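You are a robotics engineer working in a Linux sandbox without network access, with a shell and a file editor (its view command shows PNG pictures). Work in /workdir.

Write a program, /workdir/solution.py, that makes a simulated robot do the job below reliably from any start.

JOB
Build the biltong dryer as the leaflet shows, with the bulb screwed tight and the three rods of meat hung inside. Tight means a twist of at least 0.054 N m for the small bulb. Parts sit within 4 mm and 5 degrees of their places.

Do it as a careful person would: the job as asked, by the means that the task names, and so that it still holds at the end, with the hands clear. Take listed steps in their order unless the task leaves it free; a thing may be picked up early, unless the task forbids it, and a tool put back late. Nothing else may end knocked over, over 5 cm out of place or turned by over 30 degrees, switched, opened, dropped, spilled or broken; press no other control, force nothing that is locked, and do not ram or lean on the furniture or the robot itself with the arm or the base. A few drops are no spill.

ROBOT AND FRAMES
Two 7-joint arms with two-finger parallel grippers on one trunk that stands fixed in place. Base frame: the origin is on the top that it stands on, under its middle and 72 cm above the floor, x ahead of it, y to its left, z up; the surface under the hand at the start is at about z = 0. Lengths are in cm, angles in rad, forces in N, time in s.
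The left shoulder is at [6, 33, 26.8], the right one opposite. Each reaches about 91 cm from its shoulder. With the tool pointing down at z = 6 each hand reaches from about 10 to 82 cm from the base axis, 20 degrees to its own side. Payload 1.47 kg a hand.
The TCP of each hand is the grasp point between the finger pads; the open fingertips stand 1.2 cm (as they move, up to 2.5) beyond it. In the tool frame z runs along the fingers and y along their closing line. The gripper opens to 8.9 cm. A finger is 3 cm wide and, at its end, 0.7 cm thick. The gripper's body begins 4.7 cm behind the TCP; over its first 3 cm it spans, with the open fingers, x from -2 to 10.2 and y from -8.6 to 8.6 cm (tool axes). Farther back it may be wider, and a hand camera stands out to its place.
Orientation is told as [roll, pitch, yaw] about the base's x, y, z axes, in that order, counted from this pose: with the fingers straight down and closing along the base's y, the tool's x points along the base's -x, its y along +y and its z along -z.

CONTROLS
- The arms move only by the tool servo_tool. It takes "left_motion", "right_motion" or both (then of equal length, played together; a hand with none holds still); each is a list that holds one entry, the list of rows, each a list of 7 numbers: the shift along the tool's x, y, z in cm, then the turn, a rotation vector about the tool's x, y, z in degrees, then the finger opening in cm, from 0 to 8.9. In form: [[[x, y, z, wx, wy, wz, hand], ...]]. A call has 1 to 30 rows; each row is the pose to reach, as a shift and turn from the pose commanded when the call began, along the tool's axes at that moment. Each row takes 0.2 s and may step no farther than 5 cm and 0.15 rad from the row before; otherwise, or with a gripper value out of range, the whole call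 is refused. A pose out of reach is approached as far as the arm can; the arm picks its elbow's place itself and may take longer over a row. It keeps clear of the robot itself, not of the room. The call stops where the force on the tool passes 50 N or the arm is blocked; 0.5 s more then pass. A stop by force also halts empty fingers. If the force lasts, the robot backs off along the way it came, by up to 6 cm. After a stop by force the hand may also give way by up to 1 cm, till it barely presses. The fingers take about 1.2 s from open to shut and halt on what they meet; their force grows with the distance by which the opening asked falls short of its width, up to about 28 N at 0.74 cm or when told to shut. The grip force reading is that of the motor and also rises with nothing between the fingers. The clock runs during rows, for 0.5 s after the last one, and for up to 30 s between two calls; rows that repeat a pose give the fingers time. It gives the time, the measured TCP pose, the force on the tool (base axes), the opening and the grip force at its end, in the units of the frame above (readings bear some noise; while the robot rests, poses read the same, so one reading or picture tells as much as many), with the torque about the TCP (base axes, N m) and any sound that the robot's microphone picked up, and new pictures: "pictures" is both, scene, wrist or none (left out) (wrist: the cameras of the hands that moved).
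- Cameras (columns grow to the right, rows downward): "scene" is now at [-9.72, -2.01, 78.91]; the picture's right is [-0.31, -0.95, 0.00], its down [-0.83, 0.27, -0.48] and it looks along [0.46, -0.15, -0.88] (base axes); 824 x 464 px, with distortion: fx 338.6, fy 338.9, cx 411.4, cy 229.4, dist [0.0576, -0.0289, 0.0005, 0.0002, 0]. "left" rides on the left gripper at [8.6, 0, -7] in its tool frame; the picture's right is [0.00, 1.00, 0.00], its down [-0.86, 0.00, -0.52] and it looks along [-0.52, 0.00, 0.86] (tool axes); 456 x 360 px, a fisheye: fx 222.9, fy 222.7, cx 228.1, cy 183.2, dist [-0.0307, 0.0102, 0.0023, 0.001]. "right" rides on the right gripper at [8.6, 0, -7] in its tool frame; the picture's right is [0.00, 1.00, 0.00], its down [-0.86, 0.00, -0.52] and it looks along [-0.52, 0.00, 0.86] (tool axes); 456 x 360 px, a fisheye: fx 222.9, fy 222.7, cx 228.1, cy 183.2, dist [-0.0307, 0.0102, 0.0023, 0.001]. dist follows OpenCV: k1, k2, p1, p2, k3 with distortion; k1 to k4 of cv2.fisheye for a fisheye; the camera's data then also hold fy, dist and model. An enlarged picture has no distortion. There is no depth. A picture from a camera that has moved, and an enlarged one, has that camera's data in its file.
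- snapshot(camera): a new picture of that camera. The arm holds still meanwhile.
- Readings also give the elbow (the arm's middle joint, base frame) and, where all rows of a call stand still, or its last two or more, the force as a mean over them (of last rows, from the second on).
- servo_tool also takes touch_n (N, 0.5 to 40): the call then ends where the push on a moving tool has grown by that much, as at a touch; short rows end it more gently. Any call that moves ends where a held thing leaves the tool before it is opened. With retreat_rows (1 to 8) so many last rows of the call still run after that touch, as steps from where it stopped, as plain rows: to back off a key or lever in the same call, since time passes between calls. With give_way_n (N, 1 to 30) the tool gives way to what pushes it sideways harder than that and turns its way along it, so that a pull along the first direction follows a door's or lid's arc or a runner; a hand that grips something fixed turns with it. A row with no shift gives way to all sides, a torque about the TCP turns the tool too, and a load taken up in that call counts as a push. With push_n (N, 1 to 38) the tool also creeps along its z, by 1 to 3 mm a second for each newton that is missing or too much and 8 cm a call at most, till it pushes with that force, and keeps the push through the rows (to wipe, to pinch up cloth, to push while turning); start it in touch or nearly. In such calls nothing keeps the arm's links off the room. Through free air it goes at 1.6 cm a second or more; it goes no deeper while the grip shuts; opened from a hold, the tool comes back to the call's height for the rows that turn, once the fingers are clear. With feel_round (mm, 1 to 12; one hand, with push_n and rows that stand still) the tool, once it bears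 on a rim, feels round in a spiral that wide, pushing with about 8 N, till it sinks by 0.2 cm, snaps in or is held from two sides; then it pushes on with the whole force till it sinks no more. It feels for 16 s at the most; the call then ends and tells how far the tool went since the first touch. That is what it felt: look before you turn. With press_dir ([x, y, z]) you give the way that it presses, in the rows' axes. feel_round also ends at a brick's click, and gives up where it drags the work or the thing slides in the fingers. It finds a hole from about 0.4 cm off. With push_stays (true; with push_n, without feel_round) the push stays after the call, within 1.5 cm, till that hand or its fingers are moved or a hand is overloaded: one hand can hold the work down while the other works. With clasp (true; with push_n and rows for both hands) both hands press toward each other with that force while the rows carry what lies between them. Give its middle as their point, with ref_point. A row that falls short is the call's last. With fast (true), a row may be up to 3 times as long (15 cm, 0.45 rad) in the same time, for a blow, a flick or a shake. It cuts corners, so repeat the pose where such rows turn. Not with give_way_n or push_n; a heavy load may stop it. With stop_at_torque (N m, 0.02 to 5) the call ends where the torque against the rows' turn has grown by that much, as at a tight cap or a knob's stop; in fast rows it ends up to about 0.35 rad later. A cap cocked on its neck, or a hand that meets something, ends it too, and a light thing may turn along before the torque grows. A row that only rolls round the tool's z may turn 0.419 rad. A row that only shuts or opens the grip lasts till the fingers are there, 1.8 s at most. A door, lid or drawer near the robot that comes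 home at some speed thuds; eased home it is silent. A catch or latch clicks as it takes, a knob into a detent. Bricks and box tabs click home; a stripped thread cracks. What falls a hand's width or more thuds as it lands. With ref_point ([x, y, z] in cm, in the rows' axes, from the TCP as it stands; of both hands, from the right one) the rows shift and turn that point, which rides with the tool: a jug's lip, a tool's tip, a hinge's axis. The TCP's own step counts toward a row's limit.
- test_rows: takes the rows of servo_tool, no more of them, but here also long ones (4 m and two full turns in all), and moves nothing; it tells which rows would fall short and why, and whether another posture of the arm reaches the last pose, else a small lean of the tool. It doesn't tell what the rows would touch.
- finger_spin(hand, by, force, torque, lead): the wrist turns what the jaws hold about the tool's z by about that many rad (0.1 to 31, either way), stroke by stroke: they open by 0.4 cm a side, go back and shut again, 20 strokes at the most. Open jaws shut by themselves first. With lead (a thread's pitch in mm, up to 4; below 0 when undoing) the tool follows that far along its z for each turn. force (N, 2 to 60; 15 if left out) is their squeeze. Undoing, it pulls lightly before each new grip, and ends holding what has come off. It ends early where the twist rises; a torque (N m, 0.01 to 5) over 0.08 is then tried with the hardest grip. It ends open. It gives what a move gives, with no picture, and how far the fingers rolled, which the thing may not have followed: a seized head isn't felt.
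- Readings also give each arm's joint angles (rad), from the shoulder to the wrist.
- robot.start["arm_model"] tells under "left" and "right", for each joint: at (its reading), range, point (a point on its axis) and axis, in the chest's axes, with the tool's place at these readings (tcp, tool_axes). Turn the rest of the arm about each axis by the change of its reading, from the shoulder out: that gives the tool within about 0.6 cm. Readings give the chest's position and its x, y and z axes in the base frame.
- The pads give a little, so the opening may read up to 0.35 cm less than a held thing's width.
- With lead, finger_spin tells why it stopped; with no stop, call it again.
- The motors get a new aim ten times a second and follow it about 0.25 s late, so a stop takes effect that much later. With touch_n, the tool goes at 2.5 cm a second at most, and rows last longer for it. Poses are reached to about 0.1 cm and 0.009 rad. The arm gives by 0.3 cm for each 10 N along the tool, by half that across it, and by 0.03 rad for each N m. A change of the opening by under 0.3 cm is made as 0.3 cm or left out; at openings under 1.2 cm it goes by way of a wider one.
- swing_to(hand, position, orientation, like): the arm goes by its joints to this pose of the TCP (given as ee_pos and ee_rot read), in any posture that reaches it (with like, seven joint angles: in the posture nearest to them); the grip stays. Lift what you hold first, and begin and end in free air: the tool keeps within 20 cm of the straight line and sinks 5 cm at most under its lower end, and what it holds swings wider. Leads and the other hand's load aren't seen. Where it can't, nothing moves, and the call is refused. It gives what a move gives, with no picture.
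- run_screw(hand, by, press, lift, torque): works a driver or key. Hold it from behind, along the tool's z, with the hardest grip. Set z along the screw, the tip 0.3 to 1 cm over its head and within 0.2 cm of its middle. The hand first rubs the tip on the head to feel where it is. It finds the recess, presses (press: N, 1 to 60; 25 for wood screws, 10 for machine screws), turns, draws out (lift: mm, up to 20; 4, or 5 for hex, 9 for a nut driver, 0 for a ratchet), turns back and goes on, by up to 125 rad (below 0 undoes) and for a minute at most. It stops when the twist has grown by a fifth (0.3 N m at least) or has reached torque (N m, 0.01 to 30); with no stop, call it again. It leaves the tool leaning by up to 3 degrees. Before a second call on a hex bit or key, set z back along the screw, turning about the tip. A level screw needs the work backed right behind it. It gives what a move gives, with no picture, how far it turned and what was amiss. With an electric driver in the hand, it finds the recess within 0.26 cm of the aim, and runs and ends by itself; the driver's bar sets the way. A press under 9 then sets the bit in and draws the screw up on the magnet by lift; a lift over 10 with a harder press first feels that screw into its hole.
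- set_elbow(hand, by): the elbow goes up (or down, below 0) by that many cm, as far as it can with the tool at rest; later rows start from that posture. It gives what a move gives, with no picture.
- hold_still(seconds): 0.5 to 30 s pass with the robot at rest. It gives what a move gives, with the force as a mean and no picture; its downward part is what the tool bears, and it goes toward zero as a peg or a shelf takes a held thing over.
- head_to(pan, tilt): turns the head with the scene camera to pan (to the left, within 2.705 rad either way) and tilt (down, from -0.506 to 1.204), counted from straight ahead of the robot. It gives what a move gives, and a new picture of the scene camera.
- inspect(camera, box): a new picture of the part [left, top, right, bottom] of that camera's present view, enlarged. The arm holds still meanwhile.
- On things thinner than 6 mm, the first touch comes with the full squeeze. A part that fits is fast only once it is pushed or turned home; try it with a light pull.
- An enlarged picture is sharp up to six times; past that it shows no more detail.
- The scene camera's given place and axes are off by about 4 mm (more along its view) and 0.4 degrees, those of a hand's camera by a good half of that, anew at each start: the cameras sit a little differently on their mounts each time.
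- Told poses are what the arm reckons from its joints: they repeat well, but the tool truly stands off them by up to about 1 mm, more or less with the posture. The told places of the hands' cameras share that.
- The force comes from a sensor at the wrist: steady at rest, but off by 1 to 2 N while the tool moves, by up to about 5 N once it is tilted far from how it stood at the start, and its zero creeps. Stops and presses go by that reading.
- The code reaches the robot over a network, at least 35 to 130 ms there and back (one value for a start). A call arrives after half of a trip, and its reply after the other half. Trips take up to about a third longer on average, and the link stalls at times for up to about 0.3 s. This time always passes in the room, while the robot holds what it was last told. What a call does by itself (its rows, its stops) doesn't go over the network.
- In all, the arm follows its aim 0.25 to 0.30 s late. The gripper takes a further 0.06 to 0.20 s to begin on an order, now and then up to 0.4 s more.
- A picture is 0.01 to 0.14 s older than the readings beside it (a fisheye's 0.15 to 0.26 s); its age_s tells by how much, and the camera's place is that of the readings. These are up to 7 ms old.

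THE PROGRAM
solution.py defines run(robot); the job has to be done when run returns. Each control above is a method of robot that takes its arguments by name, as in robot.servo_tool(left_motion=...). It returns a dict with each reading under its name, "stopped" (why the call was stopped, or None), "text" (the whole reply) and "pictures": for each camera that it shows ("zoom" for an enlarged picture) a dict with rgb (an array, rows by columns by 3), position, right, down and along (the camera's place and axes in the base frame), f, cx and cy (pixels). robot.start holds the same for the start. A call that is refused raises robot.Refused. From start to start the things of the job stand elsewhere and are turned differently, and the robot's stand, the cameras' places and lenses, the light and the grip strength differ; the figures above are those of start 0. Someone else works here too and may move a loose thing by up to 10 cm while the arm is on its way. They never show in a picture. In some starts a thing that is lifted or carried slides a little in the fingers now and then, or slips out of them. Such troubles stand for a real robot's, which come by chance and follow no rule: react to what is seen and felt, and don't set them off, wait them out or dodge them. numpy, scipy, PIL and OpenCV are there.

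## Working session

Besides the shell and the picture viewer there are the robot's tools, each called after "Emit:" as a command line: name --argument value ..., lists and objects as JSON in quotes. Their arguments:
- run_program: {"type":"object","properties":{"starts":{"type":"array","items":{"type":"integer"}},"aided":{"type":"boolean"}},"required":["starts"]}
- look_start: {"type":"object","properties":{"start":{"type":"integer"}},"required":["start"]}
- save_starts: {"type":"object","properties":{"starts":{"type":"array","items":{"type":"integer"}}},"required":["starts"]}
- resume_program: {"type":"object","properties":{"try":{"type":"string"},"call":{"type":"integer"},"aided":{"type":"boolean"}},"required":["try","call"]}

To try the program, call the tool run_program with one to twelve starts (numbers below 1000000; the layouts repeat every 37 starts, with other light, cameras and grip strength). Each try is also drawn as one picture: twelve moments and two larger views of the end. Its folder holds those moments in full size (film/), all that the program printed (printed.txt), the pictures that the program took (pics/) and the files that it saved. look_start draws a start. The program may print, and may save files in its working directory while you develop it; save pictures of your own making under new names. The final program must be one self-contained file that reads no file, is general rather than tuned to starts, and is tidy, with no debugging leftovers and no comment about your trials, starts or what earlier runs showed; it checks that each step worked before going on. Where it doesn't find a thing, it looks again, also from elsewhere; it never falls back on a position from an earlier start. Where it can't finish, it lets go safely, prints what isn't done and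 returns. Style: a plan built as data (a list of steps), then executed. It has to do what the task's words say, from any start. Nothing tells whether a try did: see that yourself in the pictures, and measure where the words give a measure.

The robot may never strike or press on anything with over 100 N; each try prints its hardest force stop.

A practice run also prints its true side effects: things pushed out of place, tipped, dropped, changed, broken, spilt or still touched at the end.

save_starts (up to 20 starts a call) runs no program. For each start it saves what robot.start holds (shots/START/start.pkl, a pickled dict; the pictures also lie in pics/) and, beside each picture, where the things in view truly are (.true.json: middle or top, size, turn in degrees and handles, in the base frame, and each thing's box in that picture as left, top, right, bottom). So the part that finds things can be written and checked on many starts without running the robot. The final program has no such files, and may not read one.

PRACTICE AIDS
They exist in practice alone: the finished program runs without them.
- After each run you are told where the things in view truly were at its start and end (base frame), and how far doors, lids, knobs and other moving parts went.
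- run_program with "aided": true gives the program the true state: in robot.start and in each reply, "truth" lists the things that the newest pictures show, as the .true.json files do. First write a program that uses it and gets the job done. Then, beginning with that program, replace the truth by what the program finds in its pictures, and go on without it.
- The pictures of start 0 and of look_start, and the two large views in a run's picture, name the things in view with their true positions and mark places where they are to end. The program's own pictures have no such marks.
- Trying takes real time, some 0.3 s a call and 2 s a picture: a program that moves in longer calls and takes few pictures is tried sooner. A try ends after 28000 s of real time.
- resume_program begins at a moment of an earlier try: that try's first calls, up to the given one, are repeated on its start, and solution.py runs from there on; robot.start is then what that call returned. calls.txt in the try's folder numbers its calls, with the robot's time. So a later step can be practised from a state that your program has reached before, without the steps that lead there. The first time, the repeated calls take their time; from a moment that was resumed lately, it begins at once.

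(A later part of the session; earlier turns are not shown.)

Emit:
run_program --starts '[145,146,147,148,149,150,151,152,153,154,155,156]'

```text
start 145: the program ran to its end; ended at 916 s after 538 calls; force stops 0; side effects: none; picture: runs/067_start145/film.png
truly, at the start (base frame, cm): dryer base middle [31.0, -8.5, 2.2], turned -90.0 degrees; bulb guard middle [39.1, 10.2, 3.3], turned 117.0 degrees; drip dish middle [28.9, 44.2, 1.7], turned 96.0 degrees; end board middle [48.1, 28.0, 8.1], turned 180.0 degrees; window pane middle [39.5, 28.0, 7.4], turned -90.0 degrees; drip dish middle [27.3, 30.0, 2.0], turned -90.0 degrees; end board middle [52.7, 28.0, 8.1], turned 180.0 degrees; window pane middle [43.7, 28.0, 7.4], turned -90.0 degrees; rod of biltong middle [49.2, -47.6, 8.6], turned -79.0 degrees; rod of biltong middle [53.3, -46.8, 8.6], turned -79.0 degrees; rod of biltong middle [57.5, -46.0, 8.6], turned -79.0 degrees; dryer lid middle [36.2, -50.0, 2.3], turned -79.0 degrees; round fan middle [25.5, 21.0, 2.2], turned -90.0 degrees; small bulb middle [34.1, 24.0, 3.3], turned -90.0 degrees; biltong dryer leaflet middle [53.5, -8.5, 13.3], turned -90.0 degrees; panel rack middle [38.5, 28.0, 1.6], turned -90.0 degrees
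truly, at the end (base frame, cm): dryer base middle [31.0, -8.3, 2.2], turned -90.0 degrees; bulb guard middle [31.2, -8.3, 5.7], turned 87.0 degrees; drip dish middle [31.2, -15.1, 2.3], turned 90.0 degrees; end board middle [31.1, -19.8, 8.4], turned 90.0 degrees; drip dish middle [31.2, -1.5, 2.3], turned -90.0 degrees; end board middle [31.1, 3.2, 8.4], turned -90.0 degrees; window pane middle [25.5, -8.3, 9.1], turned -90.0 degrees; rod of biltong middle [34.3, -8.2, 10.2], turned -90.0 degrees; rod of biltong middle [27.9, -8.3, 10.2], turned 90.0 degrees; rod of biltong middle [31.1, -8.3, 10.2], turned -90.0 degrees; dryer lid middle [31.0, -8.3, 16.6], turned -90.0 degrees; round fan middle [31.0, -8.3, 18.3], turned -89.0 degrees; panel rack middle [38.5, 28.0, 1.6], turned -90.0 degrees; rod stand middle [44.1, -48.5, 7.1], turned -79.0 degrees
set the fan in the collar: the fan was not where it had been
The dryer is built.

start 146: the program ran to its end; ended at 888 s after 503 calls; force stops 0; side effects: none; picture: runs/067_start146/film.png
truly, at the start (base frame, cm): dryer base middle [26.0, -18.5, 2.2], turned -90.0 degrees; bulb guard middle [60.2, 15.0, 3.3], turned 66.0 degrees; drip dish middle [7.0, 18.1, 1.3], turned -10.0 degrees; end board middle [43.1, 18.0, 8.1], turned 180.0 degrees; window pane middle [34.5, 18.0, 7.4], turned -90.0 degrees; drip dish middle [23.5, 33.1, 1.8], turned 91.0 degrees; end board middle [47.7, 18.0, 8.1], turned 180.0 degrees; window pane middle [38.7, 18.0, 7.4], turned -90.0 degrees; rod of biltong middle [36.3, -57.5, 8.6], turned -83.0 degrees; rod of biltong middle [40.5, -57.0, 8.6], turned -83.0 degrees; rod of biltong middle [44.6, -56.5, 8.6], turned -83.0 degrees; dryer lid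 middle [23.2, -59.1, 2.3], turned -83.0 degrees; round fan middle [17.3, 9.1, 2.2], turned 5.0 degrees; small bulb middle [29.1, 14.0, 3.3], turned -90.0 degrees; rod stand middle [31.3, -58.1, 7.1], turned -83.0 degrees; panel rack middle [33.5, 18.0, 1.6], turned -90.0 degrees
truly, at the end (base frame, cm): dryer base middle [26.0, -18.4, 2.2], turned -90.0 degrees; bulb guard middle [26.2, -18.4, 5.7], turned 20.0 degrees; drip dish middle [26.2, -11.6, 2.3], turned 90.0 degrees; end board middle [26.2, -29.9, 8.4], turned 90.0 degrees; drip dish middle [26.3, -25.3, 2.3], turned 90.0 degrees; end board middle [26.2, -6.9, 8.4], turned -90.0 degrees; window pane middle [20.6, -18.4, 9.1], turned -90.0 degrees; rod of biltong middle [23.0, -18.4, 10.2], turned 90.0 degrees; dryer lid middle [26.2, -18.5, 16.6], turned 90.0 degrees; round fan middle [26.3, -18.5, 18.3], turned 4.0 degrees; rod stand middle [31.2, -58.1, 7.1], turned -83.0 degrees; panel rack middle [33.4, 18.0, 1.6], turned -90.0 degrees
The dryer is built.

start 147: the program ran to its end; ended at 863 s after 494 calls; force stops 0; side effects: none; picture: runs/067_start147/film.png
truly, at the start (base frame, cm): dryer base middle [31.1, 6.5, 2.2], turned -90.0 degrees; bulb guard middle [23.6, 37.7, 4.0], turned -176.0 degrees; drip dish middle [13.8, 57.6, 1.3], turned 89.0 degrees; end board middle [48.1, 43.0, 8.1], turned -180.0 degrees; window pane middle [39.5, 43.0, 7.4], turned -90.0 degrees; drip dish middle [27.3, 45.0, 2.0], turned -90.0 degrees; end board middle [52.7, 43.0, 8.1], turned 180.0 degrees; window pane middle [43.7, 43.0, 7.4], turned -90.0 degrees; rod of biltong middle [43.5, -30.0, 8.6], turned -90.0 degrees; rod of biltong middle [47.7, -30.0, 8.6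], turned -90.0 degrees; rod of biltong middle [51.9, -30.0, 8.6], turned -90.0 degrees; dryer lid middle [25.4, -38.5, 2.1], turned 96.0 degrees; round fan middle [16.6, 49.3, 1.5], turned -100.0 degrees; small bulb middle [34.1, 39.0, 3.3], turned -90.0 degrees; biltong dryer leaflet middle [53.5, 6.5, 13.3], turned -90.0 degrees; rod stand middle [38.5, -30.0, 7.1], turned -90.0 degrees
truly, at the end (base frame, cm): dryer base middle [31.1, 6.6, 2.2], turned -90.0 degrees; bulb guard middle [31.2, 6.5, 5.7], turned 124.0 degrees; drip dish middle [31.3, -0.2, 2.3], turned -90.0 degrees; end board middle [31.2, -4.9, 8.4], turned 90.0 degrees; drip dish middle [31.2, 13.4, 2.3], turned -90.0 degrees; end board middle [31.2, 18.1, 8.4], turned -90.0 degrees; window pane middle [25.6, 6.6, 9.1], turned -90.0 degrees; rod of biltong middle [28.0, 6.6, 10.2], turned 90.0 degrees; dryer lid middle [31.1, 6.6, 16.6], turned 90.0 degrees; round fan middle [31.1, 6.6, 18.3], turned 170.0 degrees; rod stand middle [38.3, -30.0, 7.1], turned -90.0 degrees; panel rack middle [38.4, 43.0, 1.6], turned -90.0 degrees
The dryer is built.

start 148: the program ran to its end; ended at 830 s after 468 calls; force stops 0; side effects: none; picture: runs/067_start148/film.png
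truly, at the start (base frame, cm): dryer base middle [31.0, -13.5, 2.2], turned -90.0 degrees; bulb guard middle [14.9, 19.5, 3.3], turned 173.0 degrees; drip dish middle [19.7, 35.7, 1.7], turned -165.0 degrees; end board middle [48.1, 23.0, 8.1], turned 180.0 degrees; window pane middle [39.5, 23.0, 7.4], turned -90.0 degrees; drip dish middle [32.5, 38.8, 1.8], turned 174.0 degrees; end board middle [52.7, 23.0, 8.1], turned 180.0 degrees; window pane middle [43.7, 23.0, 7.4], turned -90.0 degrees; rod of biltong middle [44.6, -51.1, 8.6], turned -88.0 degrees; rod of biltong middle [48.8, -51.0, 8.6], turned -88.0 degrees; rod of biltong middle [53.0, -50.8, 8.6], turned -88.0 degrees; dryer lid middle [23.8, -55.3, 2.3], turned -5.0 degrees; round fan middle [25.5, 16.0, 2.2], turned -90.0 degrees; small bulb middle [34.1, 19.0, 3.3], turned -90.0 degrees; biltong dryer leaflet middle [53.3, -14.1, 13.3], turned -89.0 degrees; panel rack middle [38.5, 23.0, 1.6], turned -90.0 degrees
truly, at the end (base frame, cm): dryer base middle [31.0, -13.4, 2.2], turned -90.0 degrees; bulb guard middle [31.2, -13.4, 5.7], turned 174.0 degrees; drip dish middle [31.2, -20.2, 2.3], turned 90.0 degrees; end board middle [31.1, -25.0, 8.4], turned 90.0 degrees; drip dish middle [31.1, -6.6, 2.3], turned 90.0 degrees; end board middle [31.1, -2.0, 8.4], turned -90.0 degrees; window pane middle [25.6, -13.5, 9.1], turned -90.0 degrees; rod of biltong middle [28.0, -13.5, 10.2], turned 90.0 degrees; dryer lid middle [31.2, -13.5, 16.6], turned 90.0 degrees; round fan middle [31.3, -13.5, 18.3], turned -150.0 degrees; rod stand middle [39.5, -51.3, 7.1], turned -88.0 degrees; panel rack middle [38.4, 23.0, 1.6], turned -90.0 degrees
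The dryer is built.

start 149: the program ran to its end; ended at 819 s after 472 calls; force stops 0; side effects: none; picture: runs/067_start149/film.png
truly, at the start (base frame, cm): dryer base middle [31.0, -13.5, 2.2], turned -90.0 degrees; bulb guard middle [61.7, 23.4, 3.3], turned -132.0 degrees; drip dish middle [26.2, 39.8, 1.7], turned -177.0 degrees; end board middle [48.1, 23.0, 8.1], turned 180.0 degrees; window pane middle [39.5, 23.0, 7.4], turned -90.0 degrees; drip dish middle [27.6, 29.1, 2.0], turned 97.0 degrees; end board middle [52.7, 23.0, 8.1], turned 180.0 degrees; window pane middle [43.7, 23.0, 7.4], turned -90.0 degrees; rod of biltong middle [36.4, -54.1, 8.6], turned -89.0 degrees; rod of biltong middle [40.6, -54.0, 8.6], turned -89.0 degrees; rod of biltong middle [44.8, -53.9, 8.6], turned -89.0 degrees; dryer lid middle [16.5, -60.1, 2.3], turned -23.0 degrees; round fan middle [18.9, 16.8, 1.5], turned 45.0 degrees; small bulb middle [34.1, 19.0, 3.3], turned -90.0 degrees; biltong dryer leaflet middle [55.7, -14.8, 13.3], turned -87.0 degrees; panel rack middle [38.5, 23.0, 1.6], turned -90.0 degrees
truly, at the end (base frame, cm): dryer base middle [31.0, -13.4, 2.2], turned -90.0 degrees; bulb guard middle [31.2, -13.5, 5.7], turned -177.0 degrees; drip dish middle [31.2, -20.2, 2.3], turned 90.0 degrees; end board middle [31.2, -24.9, 8.4], turned 90.0 degrees; drip dish middle [31.1, -6.6, 2.3], turned 90.0 degrees; end board middle [31.2, -1.9, 8.4], turned -90.0 degrees; window pane middle [25.6, -13.4, 9.1], turned -90.0 degrees; rod of biltong middle [28.0, -13.4, 10.2], turned 90.0 degrees; dryer lid middle [31.2, -13.4, 16.6], turned 90.0 degrees; round fan middle [31.2, -13.5, 18.3], turned 0.0 degrees; rod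 stand middle [31.3, -54.1, 7.1], turned -89.0 degrees; panel rack middle [38.5, 23.0, 1.6], turned -90.0 degrees
The dryer is built.

start 150: the program ran to its end; ended at 947 s after 521 calls; force stops 0; side effects: none; picture: runs/067_start150/film.png
truly, at the start (base frame, cm): dryer base middle [26.0, -8.5, 2.2], turned -90.0 degrees; bulb guard middle [56.9, 26.6, 3.3], turned 130.0 degrees; drip dish middle [22.3, 25.5, 2.0], turned 164.0 degrees; end board middle [43.1, 28.0, 8.1], turned 180.0 degrees; window pane middle [34.5, 28.0, 7.4], turned -90.0 degrees; drip dish middle [25.6, 48.0, 1.3], turned 72.0 degrees; end board middle [47.7, 28.0, 8.1], turned 180.0 degrees; window pane middle [38.7, 28.0, 7.4], turned -90.0 degrees; rod of biltong middle [37.4, -47.9, 8.6], turned -98.0 degrees; rod of biltong middle [41.6, -48.4, 8.6], turned -98.0 degrees; rod of biltong middle [45.7, -49.0, 8.6], turned -98.0 degrees; dryer lid middle [24.3, -46.0, 2.3], turned -98.0 degrees; round fan middle [4.4, 21.6, 1.5], turned -60.0 degrees; small bulb middle [29.1, 24.0, 3.3], turned -90.0 degrees; panel rack middle [33.5, 28.0, 1.6], turned -90.0 degrees; biltong dryer leaflet middle [48.5, -8.5, 13.3], turned -90.0 degrees
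truly, at the end (base frame, cm): dryer base middle [26.0, -8.3, 2.2], turned -91.0 degrees; bulb guard middle [26.2, -8.3, 5.7], turned 68.0 degrees; drip dish middle [26.1, -15.2, 2.3], turned 89.0 degrees; end board middle [26.0, -19.8, 8.4], turned 89.0 degrees; drip dish middle [26.3, -1.4, 2.3], turned 89.0 degrees; end board middle [26.3, 3.2, 8.4], turned -91.0 degrees; window pane middle [20.6, -8.3, 9.1], turned -91.0 degrees; rod of biltong middle [22.9, -8.3, 10.2], turned 89.0 degrees; dryer lid middle [26.2, -8.3, 16.6], turned -91.0 degrees; round fan middle [26.2, -8.3, 18.3], turned -16.0 degrees; rod stand middle [32.4, -47.1, 7.1], turned -98.0 degrees; panel rack middle [33.4, 28.1, 1.6], turned -90.0 degrees
set the right dish in its pocket: the dish was not where it had been
The dryer is built.

start 151: the program ran to its end; ended at 439 s after 206 calls; force stops 0; side effects: none; picture: runs/067_start151/film.png
truly, at the start (base frame, cm): dryer base middle [31.0, -13.5, 2.2], turned -90.0 degrees; bulb guard middle [11.3, 20.9, 3.3], turned -50.0 degrees; drip dish middle [23.9, 37.5, 1.9], turned 76.0 degrees; end board middle [48.1, 23.0, 8.1], turned 180.0 degrees; window pane middle [39.5, 23.0, 7.4], turned -90.0 degrees; drip dish middle [27.3, 25.0, 2.0], turned -90.0 degrees; end board middle [52.7, 23.0, 8.1], turned 180.0 degrees; window pane middle [43.7, 23.0, 7.4], turned -90.0 degrees; rod of biltong middle [42.3, -54.1, 8.6], turned -81.0 degrees; rod of biltong middle [46.5, -53.5, 8.6], turned -81.0 degrees; rod of biltong middle [50.6, -52.8, 8.6], turned -81.0 degrees; dryer lid middle [29.3, -56.2, 2.3], turned -81.0 degrees; round fan middle [25.5, 16.0, 2.2], turned -90.0 degrees; small bulb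 middle [34.1, 19.0, 3.3], turned -90.0 degrees; panel rack middle [38.5, 23.0, 1.6], turned -90.0 degrees; biltong dryer leaflet middle [54.0, -15.0, 13.3], turned -87.0 degrees
truly, at the end (base frame, cm): dryer base middle [31.0, -13.4, 2.2], turned -92.0 degrees; bulb guard middle [14.3, 15.5, 2.6], turned 30.0 degrees; drip dish middle [23.9, 37.5, 1.9], turned 76.0 degrees; end board middle [48.1, 23.0, 8.1], turned 180.0 degrees; window pane middle [39.5, 23.0, 7.4], turned -90.0 degrees; drip dish middle [27.3, 25.0, 2.0], turned -90.0 degrees; end board middle [52.7, 23.0, 8.1], turned 180.0 degrees; window pane middle [43.7, 23.0, 7.4], turned -90.0 degrees; rod of biltong middle [42.3, -54.1, 8.6], turned -81.0 degrees; rod of biltong middle [46.5, -53.5, 8.6], turned -81.0 degrees; rod of biltong middle [50.6, -52.8, 8.6], turned -81.0 degrees; dryer lid middle [29.3, -56.2, 2.3], turned -81.0 degrees; round fan middle [25.5, 16.0, 2.2], turned -90.0 degrees; small bulb middle [31.2, -13.4, 5.5], turned -120.0 degrees; rod stand middle [37.4, -54.9, 7.1], turned -81.0 degrees; panel rack middle [38.5, 23.0, 1.6], turned -90.0 degrees
set the guard over the bulb: the guard slipped from the fingers
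set the guard over the bulb: the guard was not where it had been
Stopped: the guard is nowhere to be seen. Not done: set the guard over the bulb; set the left dish in its pocket; set the right dish in its pocket; stand the right board in its slot; stand the left board in its slot; slide the far pane down its grooves; slide the near pane down its grooves; hang the far rod in its notches; hang the near rod in its notches; hang the middle rod in its notches; put on the lid; set the fan in the collar.

start 152: the program ran to its end; ended at 1276 s after 703 calls; force stops 0; side effects: none; picture: runs/067_start152/film.png
truly, at the start (base frame, cm): dryer base middle [31.0, -13.5, 2.2], turned -90.0 degrees; bulb guard middle [61.0, 15.8, 3.3], turned -131.0 degrees; drip dish middle [24.5, 36.6, 2.0], turned 144.0 degrees; end board middle [48.1, 23.0, 8.1], turned 180.0 degrees; window pane middle [39.5, 23.0, 7.4], turned -90.0 degrees; drip dish middle [24.6, 24.6, 2.0], turned -26.0 degrees; end board middle [52.7, 23.0, 8.1], turned 180.0 degrees; window pane middle [43.7, 23.0, 7.4], turned -90.0 degrees; rod of biltong middle [51.4, -51.2, 8.6], turned -89.0 degrees; rod of biltong middle [55.6, -51.2, 8.6], turned -89.0 degrees; rod of biltong middle [59.8, -51.1, 8.6], turned -89.0 degrees; dryer lid middle [34.3, -56.9, 2.3], turned -166.0 degrees; round fan middle [18.0, 13.5, 1.5], turned -90.0 degrees; small bulb middle [34.1, 19.0, 3.3], turned -90.0 degrees; panel rack middle [38.5, 23.0, 1.6], turned -90.0 degrees; biltong dryer leaflet middle [54.5, -14.7, 13.3], turned -90.0 degrees
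truly, at the end (base frame, cm): dryer base middle [31.0, -13.5, 2.2], turned -90.0 degrees; bulb guard middle [31.1, -13.5, 5.7], turned -176.0 degrees; drip dish middle [31.2, -20.3, 2.3], turned 90.0 degrees; end board middle [31.1, -25.0, 8.4], turned 90.0 degrees; window pane middle [25.6, -13.5, 9.1], turned -90.0 degrees; drip dish middle [31.2, -6.7, 2.3], turned 90.0 degrees; end board middle [31.1, -2.1, 8.4], turned -90.0 degrees; window pane middle [29.9, 6.3, 3.0], turned 7.0 degrees; rod of biltong middle [27.9, -13.5, 10.2], turned 90.0 degrees; rod of biltong middle [31.1, -13.5, 10.2], turned -90.0 degrees; dryer lid middle [31.1, -13.6, 16.6], turned -90.0 degrees; round fan middle [14.2, 13.1, 2.5], turned -138.0 degrees; panel rack middle [38.5, 23.0, 1.6], turned -90.0 degrees; rod stand middle [46.3, -51.3, 7.1], turned -89.0 degrees
slide the far pane down its grooves: the pane slipped from the fingers
slide the far pane down its grooves: the pane slipped from the fingers
slide the near pane down its grooves: the pane slipped from the fingers
slide the near pane down its grooves: the pane was not where it had been
slide the near pane down its grooves: the pane was not where it had been
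slide the near pane down its grooves: the pane slipped from the fingers
set the fan in the collar: the fan was not where it had been
Stopped: the fan is nowhere to be seen. Not done: set the fan in the collar.

start 153: the program ran to its end; ended at 876 s after 497 calls; force stops 0; side effects: none; picture: runs/067_start153/film.png
truly, at the start (base frame, cm): dryer base middle [31.0, -8.5, 2.2], turned -90.0 degrees; bulb guard middle [33.3, 17.0, 4.0], turned -90.0 degrees; drip dish middle [24.6, 43.0, 1.9], turned -56.0 degrees; end board middle [48.1, 28.0, 8.1], turned 180.0 degrees; window pane middle [39.5, 28.0, 7.4], turned -90.0 degrees; drip dish middle [17.0, 22.7, 1.3], turned -11.0 degrees; end board middle [52.7, 28.0, 8.1], turned 180.0 degrees; window pane middle [43.7, 28.0, 7.4], turned -90.0 degrees; rod of biltong middle [45.9, -50.5, 8.6], turned -104.0 degrees; rod of biltong middle [49.9, -51.6, 8.6], turned -104.0 degrees; rod of biltong middle [54.0, -52.6, 8.6], turned -104.0 degrees; dryer lid middle [34.2, -51.1, 2.3], turned -99.0 degrees; round fan middle [34.7, 36.1, 2.2], turned -88.0 degrees; small bulb middle [34.1, 24.0, 3.3], turned -90.0 degrees; biltong dryer leaflet middle [53.5, -8.5, 13.3], turned -90.0 degrees; panel rack middle [38.5, 28.0, 1.6], turned -90.0 degrees
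truly, at the end (base frame, cm): dryer base middle [31.1, -8.5, 2.2], turned -90.0 degrees; bulb guard middle [31.3, -8.5, 5.7], turned -120.0 degrees; drip dish middle [31.3, -15.5, 2.3], turned 90.0 degrees; end board middle [31.2, -20.1, 8.4], turned 90.0 degrees; drip dish middle [31.2, -1.7, 2.3], turned -90.0 degrees; end board middle [31.2, 2.9, 8.4], turned -90.0 degrees; window pane middle [25.7, -8.6, 9.1], turned -90.0 degrees; rod of biltong middle [28.0, -8.5, 10.2], turned 90.0 degrees; dryer lid middle [31.2, -8.6, 16.6], turned -90.0 degrees; round fan middle [31.2, -8.6, 18.3], turned -133.0 degrees; rod stand middle [40.8, -49.3, 7.1], turned -104.0 degrees; panel rack middle [38.5, 28.0, 1.6], turned -90.0 degrees
set the right dish in its pocket: the dish was not where it had been
The dryer is built.

start 154: the program ran to its end; ended at 846 s after 494 calls; force stops 0; side effects: none; picture: runs/067_start154/film.png
truly, at the start (base frame, cm): dryer base middle [26.0, -18.5, 2.2], turned -90.0 degrees; bulb guard middle [28.3, 7.0, 4.0], turned -90.0 degrees; drip dish middle [24.4, 26.8, 2.0], turned 89.0 degrees; end board middle [43.1, 18.0, 8.1], turned 180.0 degrees; window pane middle [34.5, 18.0, 7.4], turned -90.0 degrees; drip dish middle [5.2, 18.5, 1.3], turned 161.0 degrees; end board middle [47.7, 18.0, 8.1], turned 180.0 degrees; window pane middle [38.7, 18.0, 7.4], turned -90.0 degrees; rod of biltong middle [38.5, -56.5, 8.6], turned -94.0 degrees; rod of biltong middle [42.7, -56.8, 8.6], turned -94.0 degrees; rod of biltong middle [46.9, -57.0, 8.6], turned -94.0 degrees; dryer lid middle [21.7, -61.4, 2.3], turned 58.0 degrees; round fan middle [26.4, 36.1, 1.5], turned 124.0 degrees; small bulb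 middle [29.1, 14.0, 3.3], turned -90.0 degrees; biltong dryer leaflet middle [47.6, -18.5, 13.3], turned -90.0 degrees; panel rack middle [33.5, 18.0, 1.6], turned -90.0 degrees
truly, at the end (base frame, cm): dryer base middle [26.0, -18.5, 2.2], turned -90.0 degrees; bulb guard middle [26.1, -18.5, 5.7], turned -105.0 degrees; drip dish middle [26.1, -11.7, 2.3], turned -90.0 degrees; end board middle [26.1, -30.0, 8.4], turned 90.0 degrees; drip dish middle [26.2, -25.4, 2.3], turned -90.0 degrees; end board middle [26.1, -7.0, 8.4], turned -90.0 degrees; window pane middle [20.6, -18.4, 9.1], turned -90.0 degrees; rod of biltong middle [22.9, -18.5, 10.2], turned 90.0 degrees; dryer lid middle [26.2, -18.5, 16.6], turned 90.0 degrees; round fan middle [26.3, -18.5, 18.3], turned 50.0 degrees; rod stand middle [33.4, -56.2, 7.1], turned -94.0 degrees; panel rack middle [33.4, 18.0, 1.6], turned -90.0 degrees
The dryer is built.

start 155: the program ran to its end; ended at 834 s after 478 calls; force stops 0; side effects: none; picture: runs/067_start155/film.png
truly, at the start (base frame, cm): dryer base middle [26.0, -13.5, 2.2], turned -90.0 degrees; bulb guard middle [22.1, 15.4, 4.0], turned -73.0 degrees; drip dish middle [22.0, 39.6, 1.7], turned 104.0 degrees; end board middle [43.1, 23.0, 8.1], turned 180.0 degrees; window pane middle [34.5, 23.0, 7.4], turned -90.0 degrees; drip dish middle [22.3, 25.0, 2.0], turned -90.0 degrees; end board middle [47.7, 23.0, 8.1], turned 180.0 degrees; window pane middle [38.7, 23.0, 7.4], turned -90.0 degrees; rod of biltong middle [47.5, -52.3, 8.6], turned -96.0 degrees; rod of biltong middle [51.7, -52.8, 8.6], turned -96.0 degrees; rod of biltong middle [55.9, -53.2, 8.6], turned -96.0 degrees; dryer lid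 middle [26.2, -54.7, 2.3], turned -25.0 degrees; round fan middle [5.7, 14.7, 1.5], turned -95.0 degrees; small bulb middle [29.1, 19.0, 3.3], turned -90.0 degrees; biltong dryer leaflet middle [47.8, -13.7, 13.3], turned -91.0 degrees; panel rack middle [33.5, 23.0, 1.6], turned -90.0 degrees
truly, at the end (base frame, cm): dryer base middle [26.0, -13.3, 2.2], turned -90.0 degrees; bulb guard middle [26.2, -13.3, 5.7], turned -88.0 degrees; drip dish middle [26.2, -20.2, 2.3], turned 90.0 degrees; end board middle [26.2, -24.9, 8.4], turned 90.0 degrees; drip dish middle [26.2, -6.6, 2.3], turned -90.0 degrees; end board middle [26.2, -1.8, 8.4], turned -90.0 degrees; window pane middle [20.8, -13.4, 9.1], turned -90.0 degrees; rod of biltong middle [23.1, -13.4, 10.2], turned 90.0 degrees; dryer lid middle [26.3, -13.3, 16.6], turned 90.0 degrees; round fan middle [26.3, -13.3, 18.3], turned -79.0 degrees; panel rack middle [33.5, 23.0, 1.6], turned -90.0 degrees; rod stand middle [42.5, -51.8, 7.1], turned -96.0 degrees
The dryer is built.

start 156: the program ran to its end; ended at 831 s after 467 calls; force stops 0; side effects: none; picture: runs/067_start156/film.png
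truly, at the start (base frame, cm): dryer base middle [31.0, -13.5, 2.2], turned -90.0 degrees; bulb guard middle [33.2, 14.0, 4.0], turned -93.0 degrees; drip dish middle [20.1, 37.5, 1.7], turned 54.0 degrees; end board middle [48.4, 24.4, 8.1], turned 177.0 degrees; window pane middle [39.8, 24.7, 7.4], turned -93.0 degrees; drip dish middle [31.4, 34.8, 2.0], turned 29.0 degrees; end board middle [53.0, 24.2, 8.1], turned 177.0 degrees; window pane middle [44.0, 24.6, 7.4], turned -93.0 degrees; rod of biltong middle [42.9, -53.4, 8.6], turned -99.0 degrees; rod of biltong middle [47.1, -54.1, 8.6], turned -99.0 degrees; rod of biltong middle [51.2, -54.7, 8.6], turned -99.0 degrees; dryer lid middle [29.9, -51.3, 2.3], turned -99.0 degrees; round fan middle [25.5, 18.4, 2.2], turned -93.0 degrees; small bulb middle [34.3, 21.0, 3.3], turned -93.0 degrees; biltong dryer leaflet middle [52.9, -13.0, 13.3], turned -88.0 degrees; panel rack middle [38.8, 24.8, 1.6], turned -93.0 degrees
truly, at the end (base frame, cm): dryer base middle [31.0, -13.5, 2.2], turned -90.0 degrees; bulb guard middle [31.2, -13.5, 5.7], turned -123.0 degrees; drip dish middle [31.2, -6.6, 2.3], turned 90.0 degrees; end board middle [31.2, -24.9, 8.4], turned 90.0 degrees; drip dish middle [31.2, -20.3, 2.3], turned -91.0 degrees; end board middle [31.2, -1.9, 8.4], turned -90.0 degrees; window pane middle [25.7, -13.4, 9.1], turned -90.0 degrees; rod of biltong middle [28.1, -13.3, 10.2], turned 90.0 degrees; dryer lid middle [31.3, -13.5, 16.6], turned -90.0 degrees; round fan middle [31.3, -13.5, 18.3], turned -137.0 degrees; rod stand middle [37.9, -52.6, 7.1], turned -99.0 degrees; panel rack middle [38.8, 24.8, 1.6], turned -93.0 degrees
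The dryer is built.
```

```bash
cd /workdir && cp solution.py dev/solution_067.py && rm -rf dev/src_067 && cp -r src dev/src_067 && ls runs/067_start151 runs/067_start151/pics | head -120 && tail -60 runs/067_start151/calls.txt | cut -c1-200
```

```text
runs/067_start151:
calls.txt
film
film.png
pics
printed.txt
solution.py

runs/067_start151/pics:
000_left.json
000_left.png
000_right.json
000_right.png
000_scene.json
000_scene.png
001_scene.json
001_scene.png
012_zoom.json
012_zoom.png
015_left.json
015_left.png
019_left.json
019_left.png
022_left.json
022_left.png
026_zoom.json
026_zoom.png
029_zoom.json
029_zoom.png
033_zoom.json
033_zoom.png
036_right.json
036_right.png
041_right.json
041_right.png
045_right.json
045_right.png
048_zoom.json
048_zoom.png
053_zoom.json
053_zoom.png
054_zoom.json
054_zoom.png
055_scene.json
055_scene.png
065_zoom.json
065_zoom.png
066_zoom.json
066_zoom.png
067_left.json
067_left.png
070_zoom.json
070_zoom.png
073_zoom.json
073_zoom.png
077_zoom.json
077_zoom.png
078_zoom.json
078_zoom.png
079_zoom.json
079_zoom.png
112_zoom.json
112_zoom.png
113_zoom.json
113_zoom.png
114_zoom.json
114_zoom.png
121_zoom.json
121_zoom.png
122_zoom.json
122_zoom.png
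124_zoom.json
124_zoom.png
127_zoom.json
127_zoom.png
136_zoom.json
136_zoom.png
137_zoom.json
137_zoom.png
139_left.json
139_left.png
140_scene.json
140_scene.png
143_left.json
143_left.png
147_left.json
147_left.png
152_left.json
152_left.png
157_scene.json
157_scene.png
161_zoom.json
161_zoom.png
164_left.json
164_left.png
168_left.json
168_left.png
171_left.json
171_left.png
175_zoom.json
175_zoom.png
178_left.json
178_left.png
182_left.json
182_left.png
186_left.json
186_left.png
189_left.json
189_left.png
193_left.json
193_left.png
196_zoom.json
196_zoom.png
199_zoom.json
199_zoom.png
202_right.json
202_right.png
206_right.json
206_right.png
210_right.json
147 360.0 s servo_tool
148 360.1 s snapshot
149 360.2 s test_rows
150 364.3 s servo_tool
151 364.5 s inspect
152 364.6 s test_rows
153 368.7 s servo_tool
154 368.8 s snapshot
155 368.9 s test_rows
156 373.4 s servo_tool
157 374.4 s set_elbow
158 374.5 s snapshot
159 374.7 s test_rows
160 378.0 s servo_tool
161 379.1 s set_elbow
162 379.3 s snapshot
163 379.4 s test_rows
164 382.7 s servo_tool
165 382.8 s snapshot
166 382.9 s test_rows
167 386.8 s servo_tool
168 387.0 s snapshot
169 387.1 s test_rows
170 390.4 s servo_tool
171 390.5 s inspect
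172 390.6 s test_rows
173 397.1 s servo_tool
174 397.3 s inspect
175 397.4 s test_rows
176 400.9 s servo_tool
177 401.0 s snapshot
178 401.1 s test_rows
179 405.6 s servo_tool
180 406.6 s set_elbow
181 406.7 s snapshot
182 406.9 s test_rows
183 411.4 s servo_tool
184 411.5 s snapshot
185 411.6 s test_rows
186 415.5 s servo_tool
187 415.6 s inspect
188 415.7 s test_rows
189 419.8 s servo_tool
190 420.0 s snapshot
191 420.1 s test_rows
192 424.6 s servo_tool
193 425.8 s set_elbow
194 425.9 s snapshot
195 426.0 s test_rows
196 429.3 s servo_tool
197 430.3 s set_elbow
198 430.4 s snapshot
199 430.6 s test_rows
200 435.1 s servo_tool
201 435.2 s snapshot
202 435.4 s test_rows
203 438.6 s servo_tool
204 438.8 s inspect
205 438.9 s inspect
206 439.0 s snapshot
```

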